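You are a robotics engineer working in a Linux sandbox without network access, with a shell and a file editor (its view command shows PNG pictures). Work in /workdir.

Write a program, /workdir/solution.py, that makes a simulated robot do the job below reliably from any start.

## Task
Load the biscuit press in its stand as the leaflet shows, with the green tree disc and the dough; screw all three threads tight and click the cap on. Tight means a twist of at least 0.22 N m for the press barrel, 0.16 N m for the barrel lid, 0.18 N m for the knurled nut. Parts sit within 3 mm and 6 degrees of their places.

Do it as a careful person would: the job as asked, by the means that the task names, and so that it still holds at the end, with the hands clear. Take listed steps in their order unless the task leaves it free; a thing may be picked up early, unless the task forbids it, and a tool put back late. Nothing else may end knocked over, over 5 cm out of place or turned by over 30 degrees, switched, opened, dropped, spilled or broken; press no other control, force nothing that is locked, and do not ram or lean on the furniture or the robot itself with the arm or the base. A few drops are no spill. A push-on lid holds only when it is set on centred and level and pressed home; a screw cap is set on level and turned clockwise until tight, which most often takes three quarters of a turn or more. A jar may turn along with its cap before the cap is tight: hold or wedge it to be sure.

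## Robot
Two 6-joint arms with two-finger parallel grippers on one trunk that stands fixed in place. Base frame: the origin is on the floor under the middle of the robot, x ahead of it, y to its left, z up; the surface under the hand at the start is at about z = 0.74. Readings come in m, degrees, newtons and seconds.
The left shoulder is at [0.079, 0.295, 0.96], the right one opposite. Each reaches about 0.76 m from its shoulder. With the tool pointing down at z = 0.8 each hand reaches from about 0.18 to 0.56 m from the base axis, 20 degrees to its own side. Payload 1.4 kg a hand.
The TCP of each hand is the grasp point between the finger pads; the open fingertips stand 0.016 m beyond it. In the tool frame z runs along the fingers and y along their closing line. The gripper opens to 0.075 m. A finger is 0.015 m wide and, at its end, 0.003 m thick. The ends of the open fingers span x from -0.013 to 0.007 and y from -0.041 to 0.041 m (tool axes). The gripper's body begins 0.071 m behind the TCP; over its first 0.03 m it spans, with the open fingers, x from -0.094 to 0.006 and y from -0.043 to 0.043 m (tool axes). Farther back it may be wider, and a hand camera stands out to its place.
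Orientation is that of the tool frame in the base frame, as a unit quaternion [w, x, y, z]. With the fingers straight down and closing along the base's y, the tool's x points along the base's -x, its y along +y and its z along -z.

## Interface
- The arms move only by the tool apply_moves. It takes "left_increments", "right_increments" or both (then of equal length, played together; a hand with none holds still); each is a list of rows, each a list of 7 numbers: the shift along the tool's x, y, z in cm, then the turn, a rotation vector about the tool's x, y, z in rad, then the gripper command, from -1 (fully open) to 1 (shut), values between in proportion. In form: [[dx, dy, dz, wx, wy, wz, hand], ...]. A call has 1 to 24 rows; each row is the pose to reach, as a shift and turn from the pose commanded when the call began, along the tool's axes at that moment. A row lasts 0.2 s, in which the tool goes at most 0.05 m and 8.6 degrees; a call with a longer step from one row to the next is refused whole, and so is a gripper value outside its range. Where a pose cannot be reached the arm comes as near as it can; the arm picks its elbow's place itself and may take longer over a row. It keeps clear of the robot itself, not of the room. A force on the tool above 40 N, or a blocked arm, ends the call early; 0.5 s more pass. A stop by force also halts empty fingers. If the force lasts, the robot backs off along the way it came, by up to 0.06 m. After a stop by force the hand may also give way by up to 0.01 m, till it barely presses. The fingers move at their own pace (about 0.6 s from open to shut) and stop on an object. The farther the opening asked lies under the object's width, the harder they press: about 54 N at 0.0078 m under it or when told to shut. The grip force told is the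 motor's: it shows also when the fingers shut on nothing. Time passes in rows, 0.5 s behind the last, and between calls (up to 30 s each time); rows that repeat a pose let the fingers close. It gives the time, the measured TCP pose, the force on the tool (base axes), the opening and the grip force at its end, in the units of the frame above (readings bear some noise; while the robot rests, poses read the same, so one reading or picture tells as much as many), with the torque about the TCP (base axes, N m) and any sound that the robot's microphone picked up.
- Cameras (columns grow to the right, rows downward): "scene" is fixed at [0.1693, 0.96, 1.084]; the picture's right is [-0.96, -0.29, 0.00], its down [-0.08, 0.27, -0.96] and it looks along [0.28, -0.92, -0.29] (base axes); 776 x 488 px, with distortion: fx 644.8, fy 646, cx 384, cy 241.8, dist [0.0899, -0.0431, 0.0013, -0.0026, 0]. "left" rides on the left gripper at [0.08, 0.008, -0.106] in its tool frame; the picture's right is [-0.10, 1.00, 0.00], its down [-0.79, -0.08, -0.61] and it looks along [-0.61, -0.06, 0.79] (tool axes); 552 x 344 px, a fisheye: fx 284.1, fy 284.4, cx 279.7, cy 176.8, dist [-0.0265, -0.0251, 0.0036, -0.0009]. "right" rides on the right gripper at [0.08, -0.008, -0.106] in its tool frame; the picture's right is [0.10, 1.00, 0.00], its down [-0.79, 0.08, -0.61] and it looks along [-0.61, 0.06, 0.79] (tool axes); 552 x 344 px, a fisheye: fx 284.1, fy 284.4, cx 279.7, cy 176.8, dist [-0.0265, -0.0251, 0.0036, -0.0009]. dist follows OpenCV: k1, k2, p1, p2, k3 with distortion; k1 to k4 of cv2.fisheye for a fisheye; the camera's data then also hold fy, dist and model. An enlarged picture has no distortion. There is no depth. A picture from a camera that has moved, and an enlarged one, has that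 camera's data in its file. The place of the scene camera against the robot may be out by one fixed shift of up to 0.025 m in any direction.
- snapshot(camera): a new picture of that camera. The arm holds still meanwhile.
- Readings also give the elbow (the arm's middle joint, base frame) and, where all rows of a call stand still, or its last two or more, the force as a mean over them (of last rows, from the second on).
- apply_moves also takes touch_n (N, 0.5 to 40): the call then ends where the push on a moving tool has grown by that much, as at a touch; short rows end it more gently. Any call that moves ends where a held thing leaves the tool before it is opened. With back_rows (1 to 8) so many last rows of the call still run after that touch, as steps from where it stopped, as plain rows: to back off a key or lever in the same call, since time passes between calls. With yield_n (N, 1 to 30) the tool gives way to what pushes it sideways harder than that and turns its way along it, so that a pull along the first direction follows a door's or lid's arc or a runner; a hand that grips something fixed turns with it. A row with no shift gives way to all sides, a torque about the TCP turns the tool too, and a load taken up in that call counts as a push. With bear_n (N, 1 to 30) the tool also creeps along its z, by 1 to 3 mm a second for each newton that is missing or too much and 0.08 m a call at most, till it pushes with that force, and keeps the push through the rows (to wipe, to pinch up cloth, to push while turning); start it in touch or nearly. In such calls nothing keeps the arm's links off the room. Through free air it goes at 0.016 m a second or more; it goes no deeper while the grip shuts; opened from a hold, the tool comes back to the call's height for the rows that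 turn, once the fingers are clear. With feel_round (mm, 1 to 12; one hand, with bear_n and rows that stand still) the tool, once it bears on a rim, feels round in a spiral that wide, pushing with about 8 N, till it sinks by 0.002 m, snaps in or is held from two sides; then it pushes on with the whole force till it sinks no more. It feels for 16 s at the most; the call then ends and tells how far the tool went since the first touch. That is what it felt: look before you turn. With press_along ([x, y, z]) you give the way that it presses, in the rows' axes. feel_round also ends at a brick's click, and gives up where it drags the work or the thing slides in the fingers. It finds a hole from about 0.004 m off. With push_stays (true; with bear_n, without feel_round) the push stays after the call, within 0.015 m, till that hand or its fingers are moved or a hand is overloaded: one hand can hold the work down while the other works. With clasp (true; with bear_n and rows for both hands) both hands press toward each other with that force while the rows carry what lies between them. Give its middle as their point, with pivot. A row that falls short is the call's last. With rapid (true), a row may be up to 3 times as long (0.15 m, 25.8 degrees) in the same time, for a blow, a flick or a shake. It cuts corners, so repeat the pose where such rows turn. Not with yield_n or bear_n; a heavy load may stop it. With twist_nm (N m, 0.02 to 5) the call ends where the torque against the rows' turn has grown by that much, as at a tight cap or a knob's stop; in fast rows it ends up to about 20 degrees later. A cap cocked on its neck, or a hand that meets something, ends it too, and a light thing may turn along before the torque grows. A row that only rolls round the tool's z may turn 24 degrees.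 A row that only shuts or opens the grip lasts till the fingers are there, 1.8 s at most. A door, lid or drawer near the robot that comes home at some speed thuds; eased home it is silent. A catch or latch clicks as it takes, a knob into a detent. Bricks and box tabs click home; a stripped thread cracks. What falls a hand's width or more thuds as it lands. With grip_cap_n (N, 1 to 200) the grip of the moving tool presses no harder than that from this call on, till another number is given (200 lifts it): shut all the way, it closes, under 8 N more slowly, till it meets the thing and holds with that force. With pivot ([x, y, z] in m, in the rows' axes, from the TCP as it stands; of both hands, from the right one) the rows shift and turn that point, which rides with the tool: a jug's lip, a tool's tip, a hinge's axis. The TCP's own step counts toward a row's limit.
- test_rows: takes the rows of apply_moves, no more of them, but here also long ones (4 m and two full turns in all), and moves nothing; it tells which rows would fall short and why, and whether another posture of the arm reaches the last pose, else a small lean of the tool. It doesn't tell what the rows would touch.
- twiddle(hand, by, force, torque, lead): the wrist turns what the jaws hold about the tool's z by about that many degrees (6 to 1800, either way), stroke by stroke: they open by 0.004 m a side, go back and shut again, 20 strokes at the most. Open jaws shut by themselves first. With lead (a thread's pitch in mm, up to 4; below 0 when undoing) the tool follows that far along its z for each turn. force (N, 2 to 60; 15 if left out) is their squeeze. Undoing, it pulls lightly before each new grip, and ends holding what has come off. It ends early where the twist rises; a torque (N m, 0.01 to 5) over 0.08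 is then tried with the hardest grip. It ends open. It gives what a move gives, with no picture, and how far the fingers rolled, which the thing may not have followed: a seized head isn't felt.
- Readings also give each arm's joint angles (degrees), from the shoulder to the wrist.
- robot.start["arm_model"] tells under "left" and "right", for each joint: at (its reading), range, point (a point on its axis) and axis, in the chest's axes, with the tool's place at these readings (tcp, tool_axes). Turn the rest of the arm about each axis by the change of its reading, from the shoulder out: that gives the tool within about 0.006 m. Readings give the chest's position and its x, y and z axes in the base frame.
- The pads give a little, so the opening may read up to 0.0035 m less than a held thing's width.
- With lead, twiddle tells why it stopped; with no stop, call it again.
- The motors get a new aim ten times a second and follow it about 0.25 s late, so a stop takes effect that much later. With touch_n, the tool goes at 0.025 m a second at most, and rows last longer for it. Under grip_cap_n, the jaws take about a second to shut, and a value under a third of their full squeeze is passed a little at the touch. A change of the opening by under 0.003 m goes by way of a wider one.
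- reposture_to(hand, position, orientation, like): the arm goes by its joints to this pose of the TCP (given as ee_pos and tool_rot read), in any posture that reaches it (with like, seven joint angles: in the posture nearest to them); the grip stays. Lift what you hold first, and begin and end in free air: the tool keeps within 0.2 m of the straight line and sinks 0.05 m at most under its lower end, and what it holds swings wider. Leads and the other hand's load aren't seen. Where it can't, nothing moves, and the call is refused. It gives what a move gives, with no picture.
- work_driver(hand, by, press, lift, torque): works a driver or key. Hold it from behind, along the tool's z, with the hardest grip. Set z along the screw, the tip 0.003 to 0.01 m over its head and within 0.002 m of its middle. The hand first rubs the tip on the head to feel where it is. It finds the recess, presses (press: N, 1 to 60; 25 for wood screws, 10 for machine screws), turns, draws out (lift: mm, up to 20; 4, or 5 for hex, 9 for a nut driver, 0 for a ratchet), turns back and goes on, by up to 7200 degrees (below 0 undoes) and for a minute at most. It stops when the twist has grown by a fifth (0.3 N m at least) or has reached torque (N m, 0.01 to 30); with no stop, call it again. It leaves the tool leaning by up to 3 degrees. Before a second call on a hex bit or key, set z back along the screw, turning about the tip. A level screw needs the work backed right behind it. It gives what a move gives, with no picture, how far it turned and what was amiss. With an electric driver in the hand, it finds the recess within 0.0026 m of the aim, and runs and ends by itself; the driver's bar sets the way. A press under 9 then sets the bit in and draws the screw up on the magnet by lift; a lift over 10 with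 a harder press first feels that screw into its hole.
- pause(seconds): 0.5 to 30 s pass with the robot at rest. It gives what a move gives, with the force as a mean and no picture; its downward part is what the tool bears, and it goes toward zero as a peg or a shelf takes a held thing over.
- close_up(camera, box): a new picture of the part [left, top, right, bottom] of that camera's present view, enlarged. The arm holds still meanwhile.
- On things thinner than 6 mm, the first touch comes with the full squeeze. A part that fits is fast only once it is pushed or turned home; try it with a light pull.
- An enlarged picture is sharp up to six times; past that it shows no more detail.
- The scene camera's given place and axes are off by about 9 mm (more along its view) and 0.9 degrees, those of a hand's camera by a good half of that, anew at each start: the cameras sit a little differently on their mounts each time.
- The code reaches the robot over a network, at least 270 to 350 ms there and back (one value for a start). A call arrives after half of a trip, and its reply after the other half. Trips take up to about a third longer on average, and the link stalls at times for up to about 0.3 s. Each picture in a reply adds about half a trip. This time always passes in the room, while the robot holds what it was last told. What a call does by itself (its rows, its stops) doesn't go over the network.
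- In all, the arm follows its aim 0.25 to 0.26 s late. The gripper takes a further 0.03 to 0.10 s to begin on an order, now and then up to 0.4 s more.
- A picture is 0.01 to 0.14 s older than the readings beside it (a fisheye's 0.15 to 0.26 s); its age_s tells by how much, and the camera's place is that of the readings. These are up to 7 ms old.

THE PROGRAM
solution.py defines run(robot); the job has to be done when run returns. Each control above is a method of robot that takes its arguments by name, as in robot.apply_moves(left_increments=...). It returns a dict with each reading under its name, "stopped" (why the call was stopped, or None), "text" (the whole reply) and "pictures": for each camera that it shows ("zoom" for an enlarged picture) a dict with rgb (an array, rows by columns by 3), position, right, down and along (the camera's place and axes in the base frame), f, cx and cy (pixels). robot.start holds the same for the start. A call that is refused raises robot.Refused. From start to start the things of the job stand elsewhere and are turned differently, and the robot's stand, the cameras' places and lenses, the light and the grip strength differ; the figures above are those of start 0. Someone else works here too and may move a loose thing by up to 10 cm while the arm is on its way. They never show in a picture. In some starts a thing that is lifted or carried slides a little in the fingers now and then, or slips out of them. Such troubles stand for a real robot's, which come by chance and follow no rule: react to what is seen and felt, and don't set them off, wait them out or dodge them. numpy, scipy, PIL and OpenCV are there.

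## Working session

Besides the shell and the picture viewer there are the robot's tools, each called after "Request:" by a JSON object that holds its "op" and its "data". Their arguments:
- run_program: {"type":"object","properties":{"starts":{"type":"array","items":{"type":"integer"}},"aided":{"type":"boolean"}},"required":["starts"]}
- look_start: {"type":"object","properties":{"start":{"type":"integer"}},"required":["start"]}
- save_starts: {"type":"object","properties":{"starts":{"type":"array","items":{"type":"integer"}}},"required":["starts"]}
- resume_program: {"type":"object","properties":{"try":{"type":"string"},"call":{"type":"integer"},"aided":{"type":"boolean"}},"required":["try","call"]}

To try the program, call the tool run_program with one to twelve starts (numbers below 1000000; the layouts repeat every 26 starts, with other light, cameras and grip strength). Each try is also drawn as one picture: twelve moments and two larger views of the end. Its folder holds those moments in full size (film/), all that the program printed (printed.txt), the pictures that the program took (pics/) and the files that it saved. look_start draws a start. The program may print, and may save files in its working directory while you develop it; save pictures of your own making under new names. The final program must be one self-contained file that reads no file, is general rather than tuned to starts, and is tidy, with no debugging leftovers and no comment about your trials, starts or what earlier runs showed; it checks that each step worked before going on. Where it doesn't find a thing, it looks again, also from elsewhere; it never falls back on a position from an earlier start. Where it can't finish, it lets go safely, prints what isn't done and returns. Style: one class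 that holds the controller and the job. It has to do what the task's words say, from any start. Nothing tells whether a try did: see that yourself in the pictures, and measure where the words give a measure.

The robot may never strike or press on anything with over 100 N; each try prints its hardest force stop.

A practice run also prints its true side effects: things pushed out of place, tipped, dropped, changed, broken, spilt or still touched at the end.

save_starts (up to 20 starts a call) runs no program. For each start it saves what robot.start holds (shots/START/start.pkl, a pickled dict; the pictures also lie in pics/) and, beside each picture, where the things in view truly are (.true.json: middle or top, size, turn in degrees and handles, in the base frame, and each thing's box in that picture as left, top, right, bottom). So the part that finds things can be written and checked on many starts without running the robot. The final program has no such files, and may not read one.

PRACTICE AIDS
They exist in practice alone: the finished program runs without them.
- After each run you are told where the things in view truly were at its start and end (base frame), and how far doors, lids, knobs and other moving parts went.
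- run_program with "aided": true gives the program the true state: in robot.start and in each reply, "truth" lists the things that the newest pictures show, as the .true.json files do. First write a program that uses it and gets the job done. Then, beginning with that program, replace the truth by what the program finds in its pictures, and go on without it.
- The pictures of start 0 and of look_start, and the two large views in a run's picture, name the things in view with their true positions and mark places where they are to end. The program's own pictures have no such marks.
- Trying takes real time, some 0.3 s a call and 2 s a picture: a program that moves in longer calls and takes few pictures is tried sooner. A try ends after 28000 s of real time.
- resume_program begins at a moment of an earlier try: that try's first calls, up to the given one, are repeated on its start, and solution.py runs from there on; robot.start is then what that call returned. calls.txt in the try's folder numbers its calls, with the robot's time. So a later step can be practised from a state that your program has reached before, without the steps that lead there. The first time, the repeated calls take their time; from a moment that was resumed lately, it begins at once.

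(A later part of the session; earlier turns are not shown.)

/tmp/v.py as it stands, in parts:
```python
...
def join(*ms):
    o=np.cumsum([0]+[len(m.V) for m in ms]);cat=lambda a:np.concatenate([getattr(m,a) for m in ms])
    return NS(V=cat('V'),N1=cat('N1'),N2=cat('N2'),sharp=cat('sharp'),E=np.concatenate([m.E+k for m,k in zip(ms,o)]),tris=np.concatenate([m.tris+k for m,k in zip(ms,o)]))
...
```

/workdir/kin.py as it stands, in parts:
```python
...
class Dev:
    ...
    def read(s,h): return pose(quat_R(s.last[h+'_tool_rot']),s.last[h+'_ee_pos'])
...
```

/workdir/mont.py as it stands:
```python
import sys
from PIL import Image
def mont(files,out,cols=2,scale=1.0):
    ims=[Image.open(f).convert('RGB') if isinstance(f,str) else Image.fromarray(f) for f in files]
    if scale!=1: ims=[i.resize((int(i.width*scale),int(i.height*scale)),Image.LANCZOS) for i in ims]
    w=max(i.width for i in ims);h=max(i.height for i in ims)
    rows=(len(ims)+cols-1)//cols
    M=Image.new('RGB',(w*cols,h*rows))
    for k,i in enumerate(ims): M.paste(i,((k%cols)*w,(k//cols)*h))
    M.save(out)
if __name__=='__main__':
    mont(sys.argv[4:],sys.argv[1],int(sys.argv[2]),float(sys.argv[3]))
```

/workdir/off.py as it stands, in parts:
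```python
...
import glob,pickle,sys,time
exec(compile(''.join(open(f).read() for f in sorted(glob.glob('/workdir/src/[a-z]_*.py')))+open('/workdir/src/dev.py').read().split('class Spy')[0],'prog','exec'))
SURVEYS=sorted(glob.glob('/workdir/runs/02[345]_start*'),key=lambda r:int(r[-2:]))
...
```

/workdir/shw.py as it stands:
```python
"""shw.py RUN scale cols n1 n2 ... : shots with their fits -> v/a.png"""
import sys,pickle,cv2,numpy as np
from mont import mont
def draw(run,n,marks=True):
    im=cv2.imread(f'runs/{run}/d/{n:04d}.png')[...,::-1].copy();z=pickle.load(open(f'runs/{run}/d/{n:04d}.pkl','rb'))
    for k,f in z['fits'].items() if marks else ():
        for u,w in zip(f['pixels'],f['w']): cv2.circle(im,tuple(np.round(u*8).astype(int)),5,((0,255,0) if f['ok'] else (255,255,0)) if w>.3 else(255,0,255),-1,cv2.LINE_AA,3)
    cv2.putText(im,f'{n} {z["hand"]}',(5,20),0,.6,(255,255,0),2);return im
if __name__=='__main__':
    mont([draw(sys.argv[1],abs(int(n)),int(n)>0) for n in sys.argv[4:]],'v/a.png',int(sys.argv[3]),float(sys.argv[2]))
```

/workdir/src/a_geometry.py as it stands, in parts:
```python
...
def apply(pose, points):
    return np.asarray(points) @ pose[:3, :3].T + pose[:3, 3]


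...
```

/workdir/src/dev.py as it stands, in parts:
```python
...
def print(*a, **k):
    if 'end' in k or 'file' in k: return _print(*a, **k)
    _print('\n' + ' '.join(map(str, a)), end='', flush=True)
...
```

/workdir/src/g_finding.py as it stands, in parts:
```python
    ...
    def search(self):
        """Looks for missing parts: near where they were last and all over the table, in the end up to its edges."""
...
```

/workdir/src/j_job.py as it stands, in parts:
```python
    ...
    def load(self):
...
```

```bash
cd /workdir; cat src/b_shapes.py | sed -n 1,127p; grep -n "def grip_pose" -A12 src/a_geometry.py; grep -n "PAD\b\|FINGER" src/a_geometry.py | head -20
```

```text
# ----------------------------------------------------------------------- shapes, all given in mm

AROUND = np.arange(48) * 2 * np.pi / 48


def circle(radius, z):
    return np.c_[radius * np.cos(AROUND), radius * np.sin(AROUND), np.full(len(AROUND), z)]


def hexagon(apothem, z):
    return circle(apothem / np.cos(AROUND % (np.pi / 3) - np.pi / 6), z)


def mirrored(quarter, z):
    half = np.r_[quarter, quarter[::-1] * [-1, 1]]
    return np.c_[np.r_[half, -half], np.full(2 * len(half), z)]


def arc(x, y, radius, first, last, count):
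    angles = np.linspace(first, last, count)
    return np.c_[x + radius * np.cos(angles), y + radius * np.sin(angles)]


def oblong(half_x, half_y, corner, z):
    return mirrored(arc(half_x - corner, half_y - corner, corner, 0, np.pi / 2, 12), z)


def bar_outline(inset, z):
    end = arc(46, 1.9, 9 - inset, 0, np.pi / 2, 6)
    return mirrored(np.r_[end, arc(0, 0, 18.9 - inset, np.arcsin((10.9 - inset) / (18.9 - inset)), 1.48, 6)], z)


def loft(rings, creases=(), opaque=True):
    """A mesh through the rings. Its edges show as outlines, at sharp corners and at the creases."""
    points = np.array(rings) * MM
    count, size = points.shape[:2]
    points = points.reshape(-1, 3)
    here = np.arange(count * size).reshape(count, size)
    ahead = np.roll(here, -1, 1)
    normals = np.cross(points[ahead[1:]] - points[here[:-1]], points[here[1:]] - points[ahead[:-1]])
    normals /= norm(normals, axis=2, keepdims=True) + 1e-15
    level = np.abs(normals[..., Z]).min(1) > 0.9999
    normals[level] = np.sign(normals[level].sum(1, keepdims=True)) * [0, 0, 1]
    one = np.r_[normals[:-1], np.roll(normals, 1, 1)].reshape(-1, 3)
    other = np.r_[normals[1:], normals].reshape(-1, 3)
    sharp = (one * other).sum(1) < 0.6
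    sharp[:(count - 2) * size] = np.repeat(np.isin(np.arange(1, count - 1), creases), size)
    edges = np.c_[np.r_[here[1:-1], here[:-1]].ravel(), np.r_[ahead[1:-1], here[1:]].ravel()]
    faces = np.c_[np.r_[here[:-1], here[:-1]].ravel(), np.r_[ahead[:-1], ahead[1:]].ravel(),
                  np.r_[ahead[1:], here[1:]].ravel()]
    return Record(edges=points[edges], one=one, other=other, sharp=sharp, faces=points[faces if opaque else faces[:0]],
                  tint=[])


def lathe(profile, creases=(), opaque=True):
    return loft([circle(radius, z) for radius, z in profile], creases, opaque)


def puck(radius, height, bevel):
    return lathe([(0, 0), (radius - bevel, 0), (radius, bevel), (radius, height - bevel), (radius - bevel, height),
                  (0, height)])


def tapered_box(sections):
    """A mesh through rectangles, each given as (x0, x1, y0, y1, z)."""
    rings = [np.array([[x1, y0, z], [x1, y1, z], [x0, y1, z], [x0, y0, z]]) for x0, x1, y0, y1, z in sections]
    return loft([np.tile(rings[0].mean(0), (4, 1)), *rings, np.tile(rings[-1].mean(0), (4, 1))])


def joined(*meshes):
    return Record(**{key: np.concatenate([vars(mesh)[key] for mesh in meshes]) for key in vars(meshes[0])})


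def tinted(mesh, tint, credit):
    """A mesh whose faces have a colour: these weighted sums of its red, green and blue are positive. Where
    the colour shows, a fit's score is multiplied by the credit."""
    return Record(**{**vars(mesh), "tint": tint, "credit": credit})


def fingers_mesh(opening):
    half = opening / MM / 2
    return joined(*(tapered_box([(back, FINGER_FRONT, *sorted([side * (half + inner), side * (half + outer)]), z)
                                 for z, back, inner, outer in FINGER]) for side in (-1, 1)))


PALM = tapered_box([(-94, 6, -43, 43, -100), (-94, 6, -70, 70, -58)])
DISC = puck(22.5, 5, 0.6)
BAND = lathe([(22.1, 70.4), (22.85, 70.4), (22.85, 77.1), (22.1, 77.1)], creases=(1, 2))
TUBE = lathe([(20, 0), (22.4, 0), (22.1, 90), (20.9, 90), (20.9, 80)], creases=(2, 3), opaque=False)
MESHES = {
    "stand": loft([circle(0, 0), oblong(64.7, 64.7, 4.9, 0), oblong(68, 68, 8.2, 3.3), oblong(68, 68, 8.2, 22.1),
                   oblong(67.4, 67.4, 7.6, 23.4), oblong(66.1, 66.1, 6.3, 24), circle(45, 24), hexagon(30.05, 24),
                   hexagon(28.67, 22.2), hexagon(28.67, 14), circle(0, 14)], creases=(7, 8, 9)),
    "ring": loft([circle(19, 3.6), circle(19, 0), hexagon(27.5, 0), hexagon(27.85, 1), hexagon(27.85, 18),
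                  circle(24.7, 18), circle(23.4, 16.9), circle(23.4, 3.6), circle(19, 3.6), circle(19, 0)],
                 creases=(4, 5, 6, 8)),
    "disc": tinted(DISC, [(-1.15, 1, 0), (0, 1, -1)], 1),
    "heart": tinted(DISC, [(1, -1, 0)], 1),
    "star": tinted(DISC, [(1, -0.9, 0)], 1),
    "barrel": tinted(joined(BAND, TUBE), [(1, -1.6, 0)], 1.35),
    "dough": puck(18, 65, 2.7),
    "plunger": lathe([(0, 0), (18.4, 0), (19.4, 1), (19.4, 8), (18.9, 8.5), (4.95, 8.5), (4.95, 133), (3.6, 135),
                      (0, 135)]),
    "lid": lathe([(0, 0), (27.35, 0), (27.35, 12.8), (26.4, 14.7), (8.8, 14.7), (8.8, 34), (7.8, 35), (5.4, 35),
                  (5.4, 15), (0, 15)], creases=(7,)),
    "bar": loft([circle(9.5, 9), circle(9.5, 0), bar_outline(1, 0), bar_outline(0, 1.5), bar_outline(0, 7.5),
                 bar_outline(1, 9), circle(9.5, 9), circle(9.5, 0)], creases=(6,)),
    "nut": lathe([(9.4, 12), (9.4, 0), (15.3, 0), (16.2, 1), (16.2, 11), (15.3, 12), (9.4, 12), (9.4, 0)],
                 creases=(5, 6)),
    "cap": lathe([(0, 0), (11.9, 0), (11.9, 11.9), (17.8, 11.9), (18.9, 14.2), (18.9, 22), (15, 26), (0, 26)]),
    "coaster": puck(44, 6, 1),
}
SOLIDS = {
    "stand": [block(68, 68, 0, 24, 8)], "ring": [post(29, 0, 18)],
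    "disc": [post(22.5, 0, 5)], "heart": [post(22.5, 0, 5)], "star": [post(22.5, 0, 5)],
    "barrel": [post(22.8, 0, 90)], "dough": [post(18, 0, 65)], "plunger": [post(19.4, 0, 9), post(5, 0, 135)],
    "lid": [post(27.4, 0, 15), post(8.8, 0, 35)], "bar": [post(19, 0, 9), block(55, 11, 0, 9, 9)],
    "nut": [post(16.2, 0, 12)], "cap": [post(12, 0, 12), post(19, 12, 26)], "coaster": [post(44, 0, 6)],
    "disc rest": [block(115, 32, 0, 18)], "leaflet": [block(215, 193 - 48 * k, 0, 66 * k + 50) for k in range(4)],
    "left wall": [block(100, 1500, 0, 1000)], "right wall": [block(100, 1500, 0, 1000)],
}
ROBOT_BODY = [(np.eye(4), block(155, 435, 780, 885)), (np.eye(4), post(80, 0, 1600)),
              *((shift(*shoulder(hand)), post(70, -100, 50)) for hand in HANDS)]
HEIGHT = {name: max(solid[3] for solid in solids) for name, solids in SOLIDS.items()}
RADIUS = {name: norm(mesh.edges - [0, 0, HEIGHT[name] / 2], axis=2).max() for name, mesh in MESHES.items()}


173:def grip_pose(azimuth, pitch, height):
174-    """The tool in a part's frame: pads on the part's axis, fingers pitched from upright, tips this high."""
175-    height = height + 5.6 * MM * np.abs(np.sin(pitch)) + 6.5 * MM * np.cos(pitch)
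176-    return rise(height) @ turn(Z, azimuth) @ turn(Y, np.pi - pitch) @ inv(PAD)
177-
178-
179-def touch_poses(pitches, rolls):
180-    """Poses of the tool, at these pitches and rolls in degrees, that have its shut fingertips at the origin."""
181-    azimuth, pitch, roll = np.radians(grid(range(0, 360, 10), pitches, rolls))
182-    return turn(Z, azimuth) @ turn(Y, np.pi - pitch) @ turn(Z, roll) @ rise(-FINGER[-1, 0] * MM)
183-
184-
185-def backed_off(tool, share=1):
115:PAD = shift(0.5 * MM, 0, 9 * MM)
117:FINGER = np.array([[-62, -94, 3.9, 24.6], [-50.4, -64.5, 3.2, 23.7], [-11.7, -29.8, 0.83, 7.54],
119:FINGER_FRONT = 6.1
176:    return rise(height) @ turn(Z, azimuth) @ turn(Y, np.pi - pitch) @ inv(PAD)
182:    return turn(Z, azimuth) @ turn(Y, np.pi - pitch) @ turn(Z, roll) @ rise(-FINGER[-1, 0] * MM)
194:        back, inner, outer = (np.interp(z, FINGER[:, 0], FINGER[:, k]) for k in (1, 2, 3))
196:        for x, side in product(np.linspace(back + radius, FINGER_FRONT - radius, 2 if z > 5 else 4), (-1, 1)):
```

```bash
cd /workdir; cat c64.py; python3 c64.py 049 051 | cut -c1-160; cat > c70.py <<'E'
import sys, glob, re
for r in sorted(sum([glob.glob('runs/%s_*' % a) for a in sys.argv[1:]], [])):
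    try: t = open(r + '/log.txt').read()
    except Exception: continue
    m = re.search(r'checkpoint nut_held(.*?)checkpoint cap ', t, re.S)
    if not m: continue
    rows = re.findall(r'#(\d+) turn (-?\d+) dz (\S+) twist (\S+) w \S+ top (\S+) pad \[\s*(\S+)\s+(\S+)\s+([\d.]+)', m.group(1))
    k = max(i for i, x in enumerate(rows) if int(x[1]) > 12)
    print(r[5:], 'last', rows[k][1], 'pad', rows[k][7], 'dz', rows[k][2], '|', ' '.join(x[3] for x in rows[k + 1:]), '| pad', rows[-2][7], rows[-1][7])
E
python3 c70.py 047 048 049 051
```

```text
"""relative thread angles (barrel-ring, lid-barrel, nut-lid, bar-stand) after each step"""
import glob,pickle,sys,re
for r in sorted((r for p in sys.argv[1:] for r in glob.glob('runs/%s*'%p)),key=lambda r:int(r.split('start')[1])%26):
    c={m[0]:int(m[1]) for m in re.findall(r'checkpoint (\w+) call (\d+)',open(r+'/log.txt').read())}
    if 'cap' not in c: continue
    fs=sorted(glob.glob(r+'/d/0*.pkl'))
    def at(n): return pickle.load(open([f for f in fs if int(f[-8:-4])<=n][-1],'rb'))['truth']
    def rel(n,a,b): t=at(n);return int(t[a]['yaw']-t[b]['yaw'])%360
    s=int(r.split('start')[1])
    print(s%26,s,'B',*[rel(c[k],'barrel','ring') for k in('dough','bar','cap')],'L',*[rel(c[k],'lid','barrel') for k in('bar','cap')],'N',rel(c['cap'],'nut','lid'),'bar',rel(c['cap'],'bar','stand')%180-90)
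1 209 B 291 289 288 L 1 0 N 237 bar -3
2 210 B 99 97 96 L 307 307 N 240 bar 0
3 211 B 113 109 108 L 16 19 N 16 bar 3
4 238 B 64 63 62 L 44 50 N 224 bar 3
6 188 B 113 111 110 L 21 21 N 274 bar -1
11 219 B 78 77 77 L 185 185 N 321 bar 0
12 220 B 306 304 303 L 205 206 N 180 bar 27
12 194 B 5 3 2 L 208 209 N 182 bar 8
12 272 B 306 305 304 L 205 205 N 179 bar 0
12 246 B 306 303 304 L 206 206 N 180 bar -1
13 221 B 62 61 61 L 153 152 N 225 bar 1
14 196 B 358 358 357 L 20 20 N 65 bar 0
14 222 B 358 357 356 L 27 27 N 38 bar 0
16 224 B 215 214 213 L 233 233 N 245 bar -3
17 199 B 83 82 81 L 34 34 N 198 bar 0
18 200 B 352 350 350 L 229 229 N 27 bar 1
19 201 B 44 44 43 L 305 305 N 170 bar 0
20 202 B 53 52 51 L 332 332 N 100 bar 1
21 203 B 53 51 51 L 332 332 N 268 bar -1
21 229 B 54 51 51 L 331 334 N 263 bar 3
22 204 B 98 95 94 L 284 284 N 200 bar 1
23 231 B 267 266 266 L 352 352 N 120 bar -35
047_start156 last 51 pad 140.7 dz -0.5 | 0.19 0.34 0.42 0.45 0.41 0.51 -0.02 | pad 139.4 141.
047_start159 last 83 pad 141.3 dz 0.3 | 0.19 0.22 0.29 0.32 0.38 0.48 0.51 -0.07 | pad 140.8 141.6
047_start161 last 105 pad 141.4 dz 0.1 | 0.21 0.26 0.33 0.41 0.41 0.61 0.02 | pad 136.4 138.1
047_start163 last 47 pad 140.3 dz -0.5 | 0.20 0.31 0.33 0.35 0.33 0.41 0.48 0.53 0.09 | pad 137.8 141.2
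047_start164 last 51 pad 140.2 dz -0.3 | 0.23 0.20 0.27 0.43 0.38 0.43 0.47 0.53 0.07 | pad 139.5 140.7
047_start166 last 59 pad 140. dz -0.3 | 0.10 0.23 0.35 0.39 0.40 0.48 0.53 -0.01 | pad 138.3 140.2
047_start167 last 59 pad 141.6 dz -0.2 | 0.21 0.30 0.30 0.39 0.41 0.54 0.05 | pad 139.6 141.2
049_start188 last 49 pad 141.9 dz -0.2 | 0.18 0.31 0.44 0.33 0.41 0.46 0.50 0.10 | pad 140.7 141.6
049_start194 last 63 pad 136.9 dz -1.7 | 0.17 0.28 0.40 0.32 0.52 0.02 | pad 135.7 137.
049_start196 last 61 pad 139.5 dz -1.2 | 0.08 0.27 0.35 0.36 0.42 0.46 0.41 0.39 0.50 -0.04 | pad 137.8 139.5
049_start199 last 65 pad 140.3 dz -0.8 | 0.21 0.26 0.42 0.34 0.45 0.43 0.67 -0.02 | pad 138.6 140.9
049_start200 last 53 pad 140.8 dz -0.5 | 0.23 0.26 0.33 0.32 0.49 0.65 0.01 | pad 138.7 141.
049_start201 last 54 pad 139.5 dz -0.7 | 0.21 0.23 0.32 0.34 0.44 0.51 0.03 | pad 138. 139.4
049_start202 last 74 pad 141.2 dz 0.3 | 0.15 0.21 0.26 0.30 0.37 0.44 0.51 -0.02 | pad 136.3 139.7
049_start203 last 57 pad 138.2 dz -1.3 | 0.09 0.29 0.31 0.34 0.55 0.07 | pad 135.4 138.6
049_start204 last 51 pad 139.4 dz -0.5 | 0.11 0.23 0.32 0.31 0.34 0.46 0.50 0.61 -0.04 | pad 138.1 140.2
049_start220 last 54 pad 138.4 dz -1.3 | 0.13 0.20 0.29 0.32 0.37 0.51 -0.06 | pad 137.6 138.2
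051_start209 last 87 pad 141.2 dz -0.1 | 0.22 0.26 0.32 0.36 0.33 0.35 0.69 0.01 | pad 140.1 141.2
051_start210 last 52 pad 140.2 dz -0.3 | 0.18 0.30 0.34 0.34 0.46 0.65 0.00 | pad 138.3 140.2
051_start211 last 78 pad 140.4 dz 0.2 | 0.20 0.24 0.28 0.39 0.34 0.44 0.69 -0.01 | pad 140. 140.3
051_start219 last 65 pad 141. dz 0.1 | 0.11 0.25 0.31 0.37 0.40 0.58 -0.01 | pad 138.8 141.4
051_start221 last 79 pad 139.6 dz -1.0 | 0.19 -0.00 0.18 0.24 0.46 0.41 0.56 -0.02 | pad 138.7 140.1
051_start222 last 51 pad 140.3 dz -0.6 | 0.23 0.19 0.31 0.36 0.37 0.42 0.44 0.49 0.03 | pad 139.1 140.7
051_start224 last 64 pad 139.9 dz -0.1 | 0.17 0.34 0.31 0.31 0.34 0.37 0.43 0.61 -0.02 | pad 137.9 139.8
051_start229 last 104 pad 137.4 dz -1.5 | 0.21 0.27 0.36 0.37 0.48 0.51 -0.04 | pad 138.7 139.6
051_start231 last 88 pad 138.2 dz 0.2 | 0.15 0.22 0.25 0.34 0.28 0.27 0.29 0.35 0.28 0.29 0.34 0.45 -0.05 | pad 135.4 139.5
051_start238 last 100 pad 137.2 dz -2.6 | 0.12 0.02 0.24 0.32 0.36 0.39 0.49 0.54 -0.02 | pad 136.7 137.2
051_start246 last 77 pad 140.3 dz -0.8 | 0.12 0.29 0.31 0.41 0.55 0.05 | pad 137.9 138.6
051_start272 last 57 pad 140. dz -1.5 | 0.24 0.23 0.26 0.34 0.39 0.58 -0.02 | pad 139.2 139.9
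```

```bash
cd /workdir; python3 shw.py 051_start231 1.2 2 -580 -624 -641 -642
```

```text
(no output)
```

View /workdir/v/a.png

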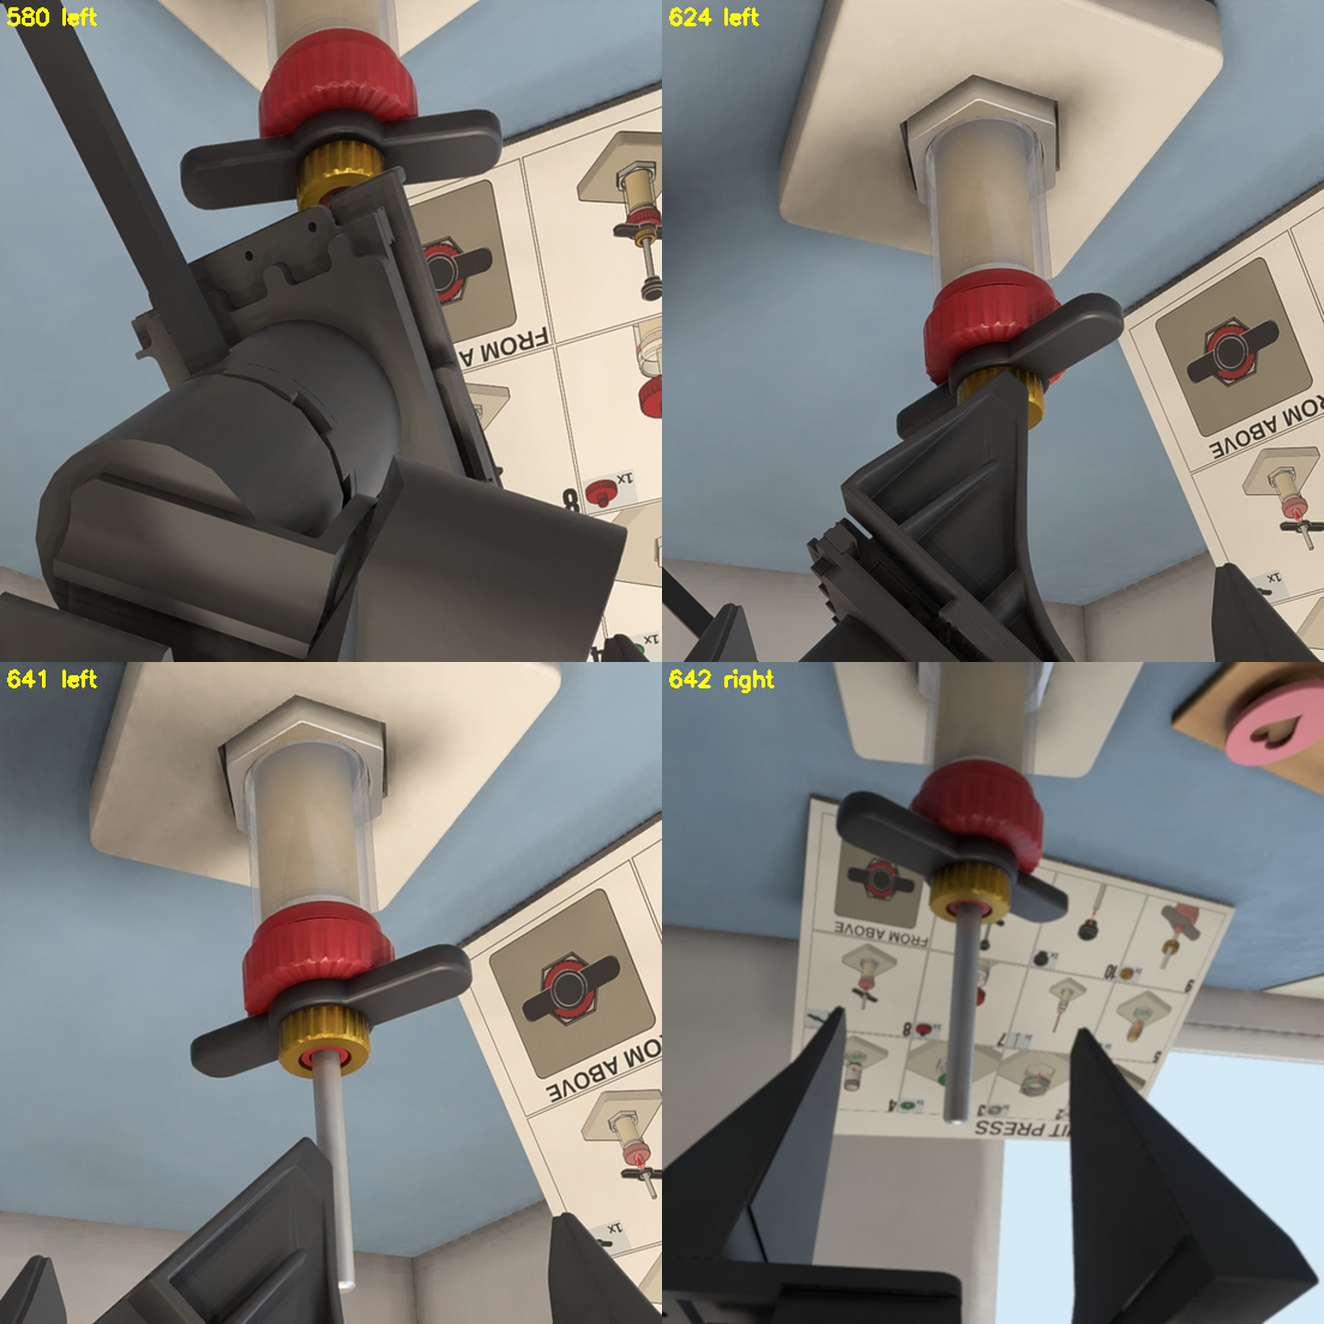

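```bash
cd /workdir; cat off.py | head -40; cat > c71.py <<'E'
import sys, glob, re, pickle, numpy as np, cv2
exec(''.join(open(f).read() for f in sorted(glob.glob('src/[a-z]_*.py'))))
tiles = []
for r in sorted(sum([glob.glob('runs/%s*' % a) for a in sys.argv[1:]], [])):
    t = open(r + '/log.txt').read()
    m = re.search(r'checkpoint nut_held(.*?)checkpoint cap ', t, re.S)
    if not m: continue
    rows = re.findall(r'#(\d+) turn (-?\d+) dz (\S+) twist (\S+) w \S+ top (\S+) pad \[\s*(\S+)\s+(\S+)\s+([\d.]+)', m.group(1))
    k = max(i for i, x in enumerate(rows) if int(x[1]) > 12); n = int(rows[k][0])
    f = [g for g in sorted(glob.glob(r + '/d/0*.pkl')) if int(g[-8:-4]) > n][0]; s = pickle.load(open(f, 'rb'))
    p = apply(inv(s['camera']) @ s['poses']['nut'], [0, 0, 0.006]); u = p[:2] / p[2] * s['focal'] + s['centre']; k2 = 9 / (np.mean(s['focal']) / p[2] * 1e-3)
    im = cv2.warpAffine(cv2.imread(f[:-3] + 'png'), np.array([[-k2, 0, 200 + k2 * u[0]], [0, -k2, 160 + k2 * u[1]]]), (400, 320), flags=cv2.INTER_CUBIC)
    im = (255 * (im / 255) ** 0.6).astype('uint8')
    cv2.putText(im, r[5:] + ' ' + rows[k][7], (4, 20), 0, 0.6, (0, 255, 255), 2); tiles.append(im)
while len(tiles) % 4: tiles.append(0 * tiles[0])
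cv2.imwrite('v/a.png', np.vstack([np.hstack(tiles[i:i + 4]) for i in range(0, len(tiles), 4)]))
E
python3 c71.py 051
```

```text
"""offline helpers: loads the program's code and saved shots"""
import glob,pickle,sys,time
exec(compile(''.join(open(f).read() for f in sorted(glob.glob('/workdir/src/[a-z]_*.py')))+open('/workdir/src/dev.py').read().split('class Spy')[0],'prog','exec'))
SURVEYS=sorted(glob.glob('/workdir/runs/02[345]_start*'),key=lambda r:int(r[-2:]))
def blank(cls=None):
    s=pickle.load(open('/workdir/shots/0/start.pkl','rb'))
    return (cls or PressLoader)(Record(start=s,pause=lambda **k:s,snapshot=lambda **k:s))
def wides(run):
    for f in sorted(glob.glob(run+'/d/w*.pkl')):
        z=pickle.load(open(f,'rb'));z['rgb']=cv2.imread(f[:-3]+'png')[...,::-1].copy();z['file']=f;yield z
def truth(run): return pickle.load(open(run+'/truth.pkl','rb'))
def zoom(f):
    z=pickle.load(open(f,'rb'));rgb=cv2.imread(f[:-3]+'png')[...,::-1].copy()
    return Record(rgb=rgb,maps={},image=cv2.GaussianBlur(rgb.astype(np.float32),(0,0),.7),fingers={h:fingers_mesh(z['opening'][h]) for h in HANDS},file=f,**z)
def loader(run,cls=None):
    d=blank(cls)
    for z in wides(run):
        h=z['hand'];d.arms[h].lens=dict(z['lens'],rgb=z['rgb']);d.arms[h].mount=d.value[h,'camera']=inv(frames(h,z['joints'][h])[6])@d.read_camera(z['lens'])
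    for h in HANDS: d.arms[h].joints=PARKED
    return d
np.set_printoptions(suppress=True, linewidth=220, precision=2)
def state(run,tag,cls=None):
    d=blank(cls);vars(d).update(pickle.load(open('/workdir/runs/%s/state_%s.pkl'%(run,tag),'rb'))[1]);return d
def why(d,n,h,final=False,top=4):
    names=['table']+[m for m in d.things if m!=n for s in SOLIDS[m]]+['plate','trunk','shl','shr','own','spare']
    g=d.grips(n,final)[0].reshape(-1,4,4);q=d.joints_for(h,d.pose(n)@g);G=d.gaps(h,q,PARTS[n].opening,d.solids([n]));room=joint_room(q)/DEG
    for i in np.argsort(-np.minimum(room,G.min(1)*1e3*4))[:top]:
        print(n,h,'pitch %.0f'%(180-lean(g[i])/DEG),((g[i]@PAD)[:3,3]*1e3).round(),(q[i]/DEG).round(),'room %.0f'%room[i],[(names[j],round(float(G[i,j])*1e3,1)) for j in np.argsort(G[i])[:2]])
```

View /workdir/v/a.png

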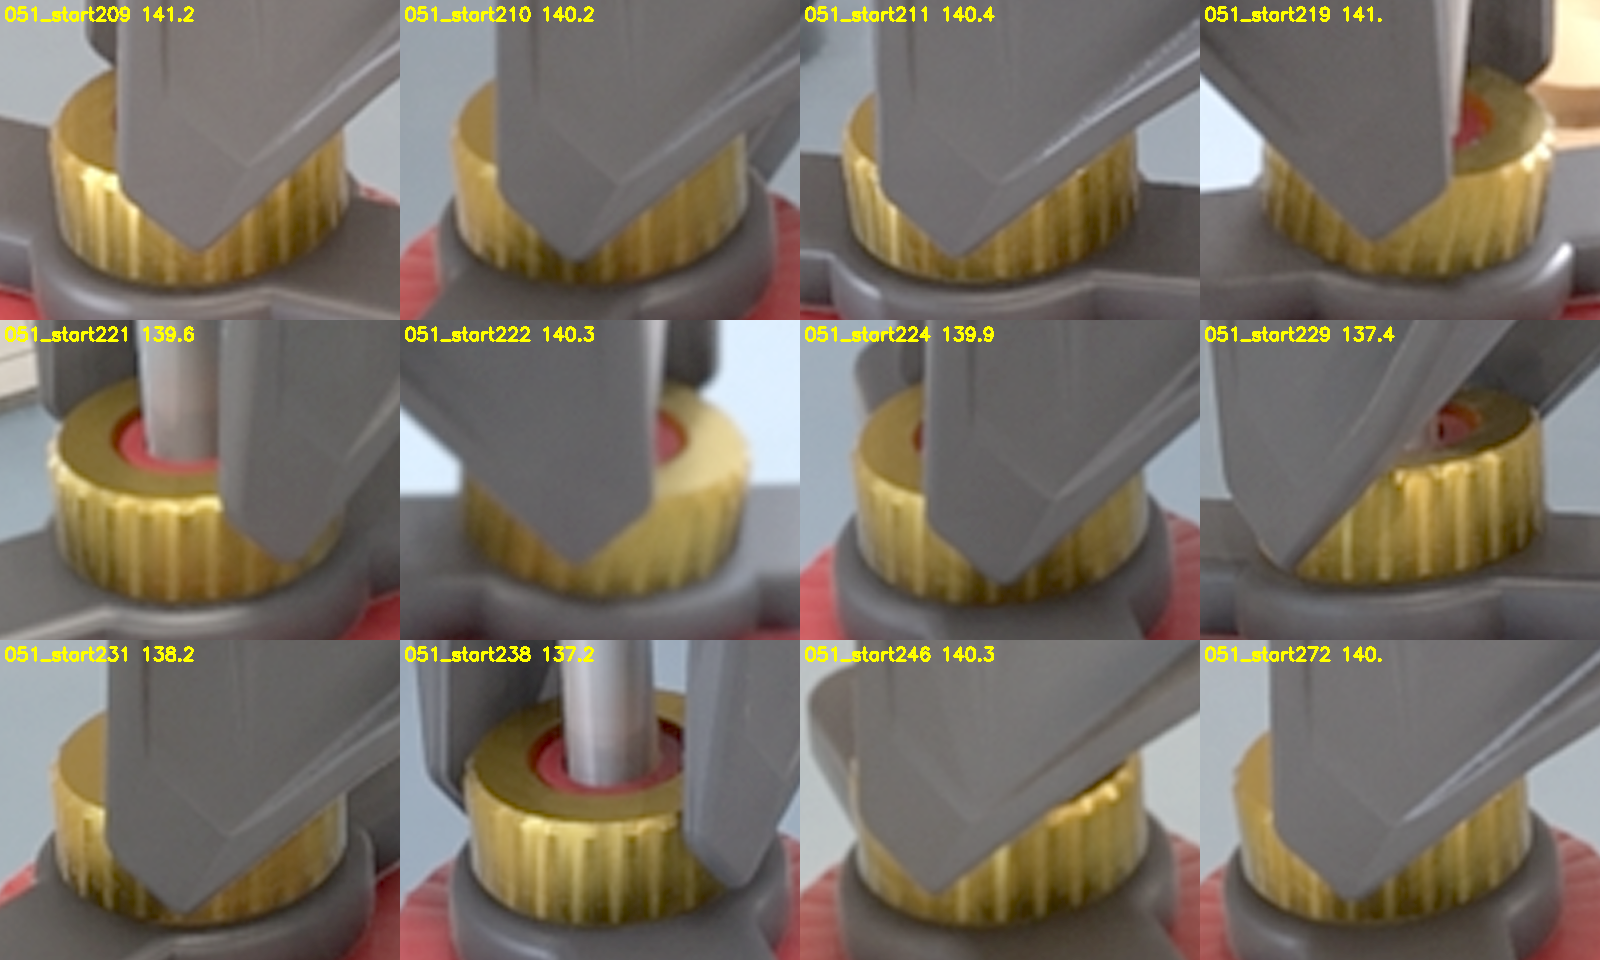

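```bash
cd /workdir; cat src/a_geometry.py
```

```text
"""Loads the biscuit press: ring, tree disc, barrel, dough, plunger, lid, finger bar, nut and cap.

Every part has a small mesh whose edges are fitted to close-ups from the hand cameras. One Kalman
filter turns these fits into the places of the parts and the errors of both arms. One hand works
while the other watches from the side. Lengths are in metres unless said otherwise, angles in
radians, and poses are 4 x 4 matrices (or stacks of them).
"""
from copy import deepcopy
from itertools import cycle, product
from types import SimpleNamespace as Record

import cv2
import numpy as np
from numpy.linalg import inv, norm
from scipy.spatial.transform import Rotation

MM, DEG = 1e-3, np.pi / 180
X, Y, Z = range(3)
HANDS = ("left", "right")
OTHER = {"left": "right", "right": "left"}
SIDE = {"left": -1, "right": 1}
TABLE = 0.74


# ------------------------------------------------------------------------------------------ poses

def shift(x, y, z):
    offset = np.stack(np.broadcast_arrays(x, y, z), -1)
    pose = np.tile(np.eye(4), offset.shape[:-1] + (1, 1))
    pose[..., :3, 3] = offset
    return pose


def rise(z):
    return shift(0, 0, z)


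def turn(axis, angle):
    pose = np.tile(np.eye(4), np.shape(angle) + (1, 1))
    i, j = (axis + 1) % 3, (axis + 2) % 3
    pose[..., i, i] = pose[..., j, j] = np.cos(angle)
    pose[..., j, i], pose[..., i, j] = np.sin(angle), -np.sin(angle)
    return pose


def as_pose(step):
    """The pose that a screw motion leads to, given as a shift and a rotation vector."""
    way, spin = np.array(step, float).reshape(2, 3)
    pose = shift(*way + np.cross(spin, way / 2 + np.cross(spin, way) / 6))
    pose[:3, :3] = cv2.Rodrigues(spin)[0]
    return pose


def as_step(pose):
    """The screw motion that leads to a pose."""
    place, spin = pose[..., :3, 3], Rotation.from_matrix(pose[..., :3, :3]).as_rotvec()
    return np.concatenate([place - np.cross(spin, place / 2 - np.cross(spin, place) / 12), spin], -1)


def straight(start, end, pace, turn_pace):
    """Poses that lead from one pose to another in even steps of at most these sizes."""
    step = as_step(inv(start) @ end)
    count = int(max(norm(step[:3]) / pace, norm(step[3:]) / turn_pace)) + 1
    return [start @ as_pose(step * k / count) for k in range(1, count)] + [end]


def apply(pose, points):
    return np.asarray(points) @ pose[:3, :3].T + pose[:3, 3]


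def adjoint(pose):
    """Maps a small step in a pose's own axes to the same motion about the origin."""
    out = np.kron(np.eye(2), pose[:3, :3])
    out[:3, 3:] = np.cross(pose[:3, 3], pose[:3, :3].T).T
    return out


def wrap(angle, period=2 * np.pi):
    return (angle + period / 2) % period - period / 2


def heading(vector):
    return np.arctan2(vector[..., Y], vector[..., X])


def lean(pose):
    return np.arccos(np.clip(pose[..., Z, Z], -1, 1))


def steps(start, end, pace):
    return np.linspace(start, end, int(abs(end - start) / pace) + 2)[1:]


def eased(path):
    """A row of points, without its first, in steps that begin and end gently."""
    count = len(path) + 1
    marks = np.cumsum(np.minimum(np.minimum(np.arange(1, count + 1) / 2, np.arange(count, 0, -1) / 4), 1))
    return np.array([np.interp(marks, np.linspace(0, marks[-1], len(path)), column) for column in path.T]).T


def grid(*axes):
    return [values.ravel() for values in np.meshgrid(*axes, indexing="ij")]


# ------------------------------------------------------------------------------------------- arms

JOINT_AXES = (Z, Y, Y, Y, X, Z)
JOINT_ZEROS = np.array([0, 0, 0, 0, 90, 0]) * DEG
JOINT_LIMITS = np.array([[-100, -85, 20, -88, 8, -118], [125, 118, 172, 88, 172, 118]]) * DEG
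LINKS = np.array([[20, 0, 0], [0, 0, 264], [-60, 0, 245], [0, 0, 74.1], [0, 0, 0], [44, 0, 166.2]]) * MM
STRETCHED = 38 * DEG  # with its elbow straighter than this the arm sways and holds its height poorly
PARKED = np.array([-15, -30, 115, 55, 90, 0]) * DEG
ARM_WEIGHTS = [(2, rise(0), 11.8), (3, rise(0), 7.8), (4, rise(0), 4.9), (6, shift(-0.044, 0, -0.1), 9.8)]
FULL_OPENING = 0.075
PAD = shift(0.5 * MM, 0, 9 * MM)
# Sections of a finger in mm: z, back edge, inner face and outer face. Its front is flat.
FINGER = np.array([[-62, -94, 3.9, 24.6], [-50.4, -64.5, 3.2, 23.7], [-11.7, -29.8, 0.83, 7.54],
                   [1.7, -17.7, 0, 5.13], [15.5, -5.25, 0, 2.64]])
FINGER_FRONT = 6.1


def shoulder(hand):
    return np.array([0.06, -0.3 * SIDE[hand], 0.96])


def joint_signs(hand):
    return np.array([SIDE[hand], 1, 1, 1, SIDE[hand], SIDE[hand]])


def frames(hand, joints, flaws=None):
    """The frames of the six joints and of the tool; flaws are small errors ahead of each joint."""
    angles = (joints - JOINT_ZEROS) * joint_signs(hand)
    chain = [shift(*shoulder(hand))]
    for i, axis in enumerate(JOINT_AXES):
        if flaws is not None:
            chain[i] = chain[i] @ flaws[i]
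        chain.append(chain[i] @ turn(axis, angles[..., i]) @ shift(*LINKS[i]))
    return chain


def solve_joints(hand, tool):
    """Inverse kinematics. A pose out of reach gives a stretched elbow, which is past its limit."""
    wrist = (tool @ np.append(-LINKS[5], 1))[..., :3] - shoulder(hand)
    swing = heading(wrist)
    local = turn(Z, -swing) @ tool
    pitch = np.arctan2(local[..., X, Z], local[..., Z, Z])
    out = norm(wrist[..., :2], axis=-1) - LINKS[0, X] - LINKS[3, Z] * np.sin(pitch)
    up = wrist[..., Z] - LINKS[3, Z] * np.cos(pitch)
    upper, fore = norm(LINKS[1:3], axis=1)
    bend = np.arccos(np.clip((out ** 2 + up ** 2 - upper ** 2 - fore ** 2) / (2 * upper * fore), -1, 1))
    lift = np.arctan2(out, up) - np.arctan2(fore * np.sin(bend), upper + fore * np.cos(bend))
    elbow = bend - np.arctan2(LINKS[2, X], LINKS[2, Z])
    angles = [swing, lift, elbow, wrap(pitch - lift - elbow), -np.arcsin(np.clip(local[..., Y, Z], -1, 1)),
              np.arctan2(local[..., Y, X], local[..., Y, Y])]
    return np.stack(angles, -1) * joint_signs(hand) + JOINT_ZEROS


def joint_room(joints):
    """How far the nearest joint is from its limit."""
    return np.minimum(joints - JOINT_LIMITS[0], JOINT_LIMITS[1] - joints).min(-1)


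def joint_loads(hand, joints, weights):
    """The torque on each joint from weights, each given as (frame, place in that frame, newtons)."""
    chain, loads = frames(hand, joints), np.zeros(np.shape(joints))
    for (i, axis), (link, place, weight) in product(enumerate(JOINT_AXES), weights):
        if link > i:
            moment = np.cross((chain[link] @ place - chain[i])[..., :3, 3], [0, 0, -weight])
            loads[..., i] += (moment * chain[i][..., :3, axis]).sum(-1)
    return loads * joint_signs(hand)


def grip_pose(azimuth, pitch, height):
    """The tool in a part's frame: pads on the part's axis, fingers pitched from upright, tips this high."""
    height = height + 5.6 * MM * np.abs(np.sin(pitch)) + 6.5 * MM * np.cos(pitch)
    return rise(height) @ turn(Z, azimuth) @ turn(Y, np.pi - pitch) @ inv(PAD)


def touch_poses(pitches, rolls):
    """Poses of the tool, at these pitches and rolls in degrees, that have its shut fingertips at the origin."""
    azimuth, pitch, roll = np.radians(grid(range(0, 360, 10), pitches, rolls))
    return turn(Z, azimuth) @ turn(Y, np.pi - pitch) @ turn(Z, roll) @ rise(-FINGER[-1, 0] * MM)


def backed_off(tool, share=1):
    """The pose from which a grip is approached, and to which the hand withdraws."""
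    return rise(0.035 * share) @ tool @ rise(-0.035 * share)


def hand_balls(opening):
    """Balls (x, y, z, radius) that cover the gripper and its camera, in the tool's frame."""
    balls = []
    for z in (14, 8, 0, -10, -22, -35, -48, -60):
        back, inner, outer = (np.interp(z, FINGER[:, 0], FINGER[:, k]) for k in (1, 2, 3))
        radius = (outer - inner) / 2
        for x, side in product(np.linspace(back + radius, FINGER_FRONT - radius, 2 if z > 5 else 4), (-1, 1)):
            balls.append([x, side * (opening / MM / 2 + inner + radius), z, radius])
    balls += [[x, y, -72, 8] for x, y in product(range(-86, 0, 14), (-10, 0, 10))]
    balls += [[x, y, -86, 20] for x, y in product((-74, -44, -14), (-32, 0, 32))]
    balls += [[-44, 0, z, 40] for z in (-115, -145, -175)]
    balls += [[15, 0, -119, 14], [50, 0, -119, 16]]
    balls += [[89 - 3 * ahead, y, -118 + 4 * ahead, 14] for ahead, y in product((-1, 1), (-10, 10))]
    return np.array(balls) * MM


def carried(frame, balls):
    return balls[:, :3] @ np.swapaxes(frame[..., :3, :3], -1, -2) + frame[..., None, :3, 3]


def arm_gaps(chain, tool_balls, solids):
    """The gaps from an arm with these frames to the table, to each solid and to its own upper arm."""
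    forearm = np.array([[0, 0, z, 38] for z in range(-200, 1, 40)]) * MM
    wrist = np.array([[-35, 0, -37, 36], [-45, 0, 0, 40]]) * MM
    centres = [carried(chain[3], forearm), carried(chain[4], wrist), carried(chain[6], tool_balls)]
    room = clearance(np.concatenate(centres, -2), np.r_[forearm, wrist, tool_balls][:, 3], solids)
    own = clearance(carried(inv(chain[2]) @ chain[6], tool_balls), tool_balls[:, 3], [(np.eye(4), post(50, -300, 40))])
    return np.concatenate([room, own[..., 1:]], -1)


def arm_solids(chain, opening):
    """Roomy solids round an arm that stands still."""
    return [(chain[2], post(60, -300, 55)), (chain[3], post(55, -290, 50)),
            (chain[4] @ shift(-0.025, 0, 0), block(70, 50, -80, 45, 40)),
            (chain[6] @ shift(-0.044, 0, 0), block(60, 72, -170, -40, 20)),
            (chain[6] @ shift(-0.02, 0, 0), block(32, opening / MM / 2 + 22, -40, 20, 10)),
            (chain[6] @ shift(0.055, 0, 0), block(62, 30, -145, -92, 10))]


# ----------------------------------------------------------------------------------------- solids

def block(half_x, half_y, bottom, top, corner=1):
    """An upright block with rounded corners, given in mm."""
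    return np.array([half_x, half_y, bottom, top, corner]) * MM


def post(radius, bottom, top):
    return block(radius, radius, bottom, top, radius)


def clearance(centres, radii, solids):
    """For each set of balls, its gap to the table and to each of the placed solids."""
    gaps = [(centres[..., Z] - TABLE - radii).min(-1)]
    points = centres.reshape(-1, 3).T.astype(np.float32)
    for pose, solid in solids:
        half_x, half_y, bottom, top, corner = solid.tolist()
        into = inv(pose).astype(np.float32)
        x, y, z = into[:3, :3] @ points + into[:3, 3:]
        x, y = np.abs(x) - half_x + corner, np.abs(y) - half_y + corner
        side = np.sqrt(np.maximum(x, 0) ** 2 + np.maximum(y, 0) ** 2) + np.minimum(np.maximum(x, y), 0) - corner
        up = np.abs(z - (bottom + top) / 2) - (top - bottom) / 2
        away = np.sqrt(np.maximum(side, 0) ** 2 + np.maximum(up, 0) ** 2) + np.minimum(np.maximum(side, up), 0)
        gaps.append((away.reshape(centres.shape[:-1]) - radii).min(-1))
    return np.stack(gaps, -1)
```

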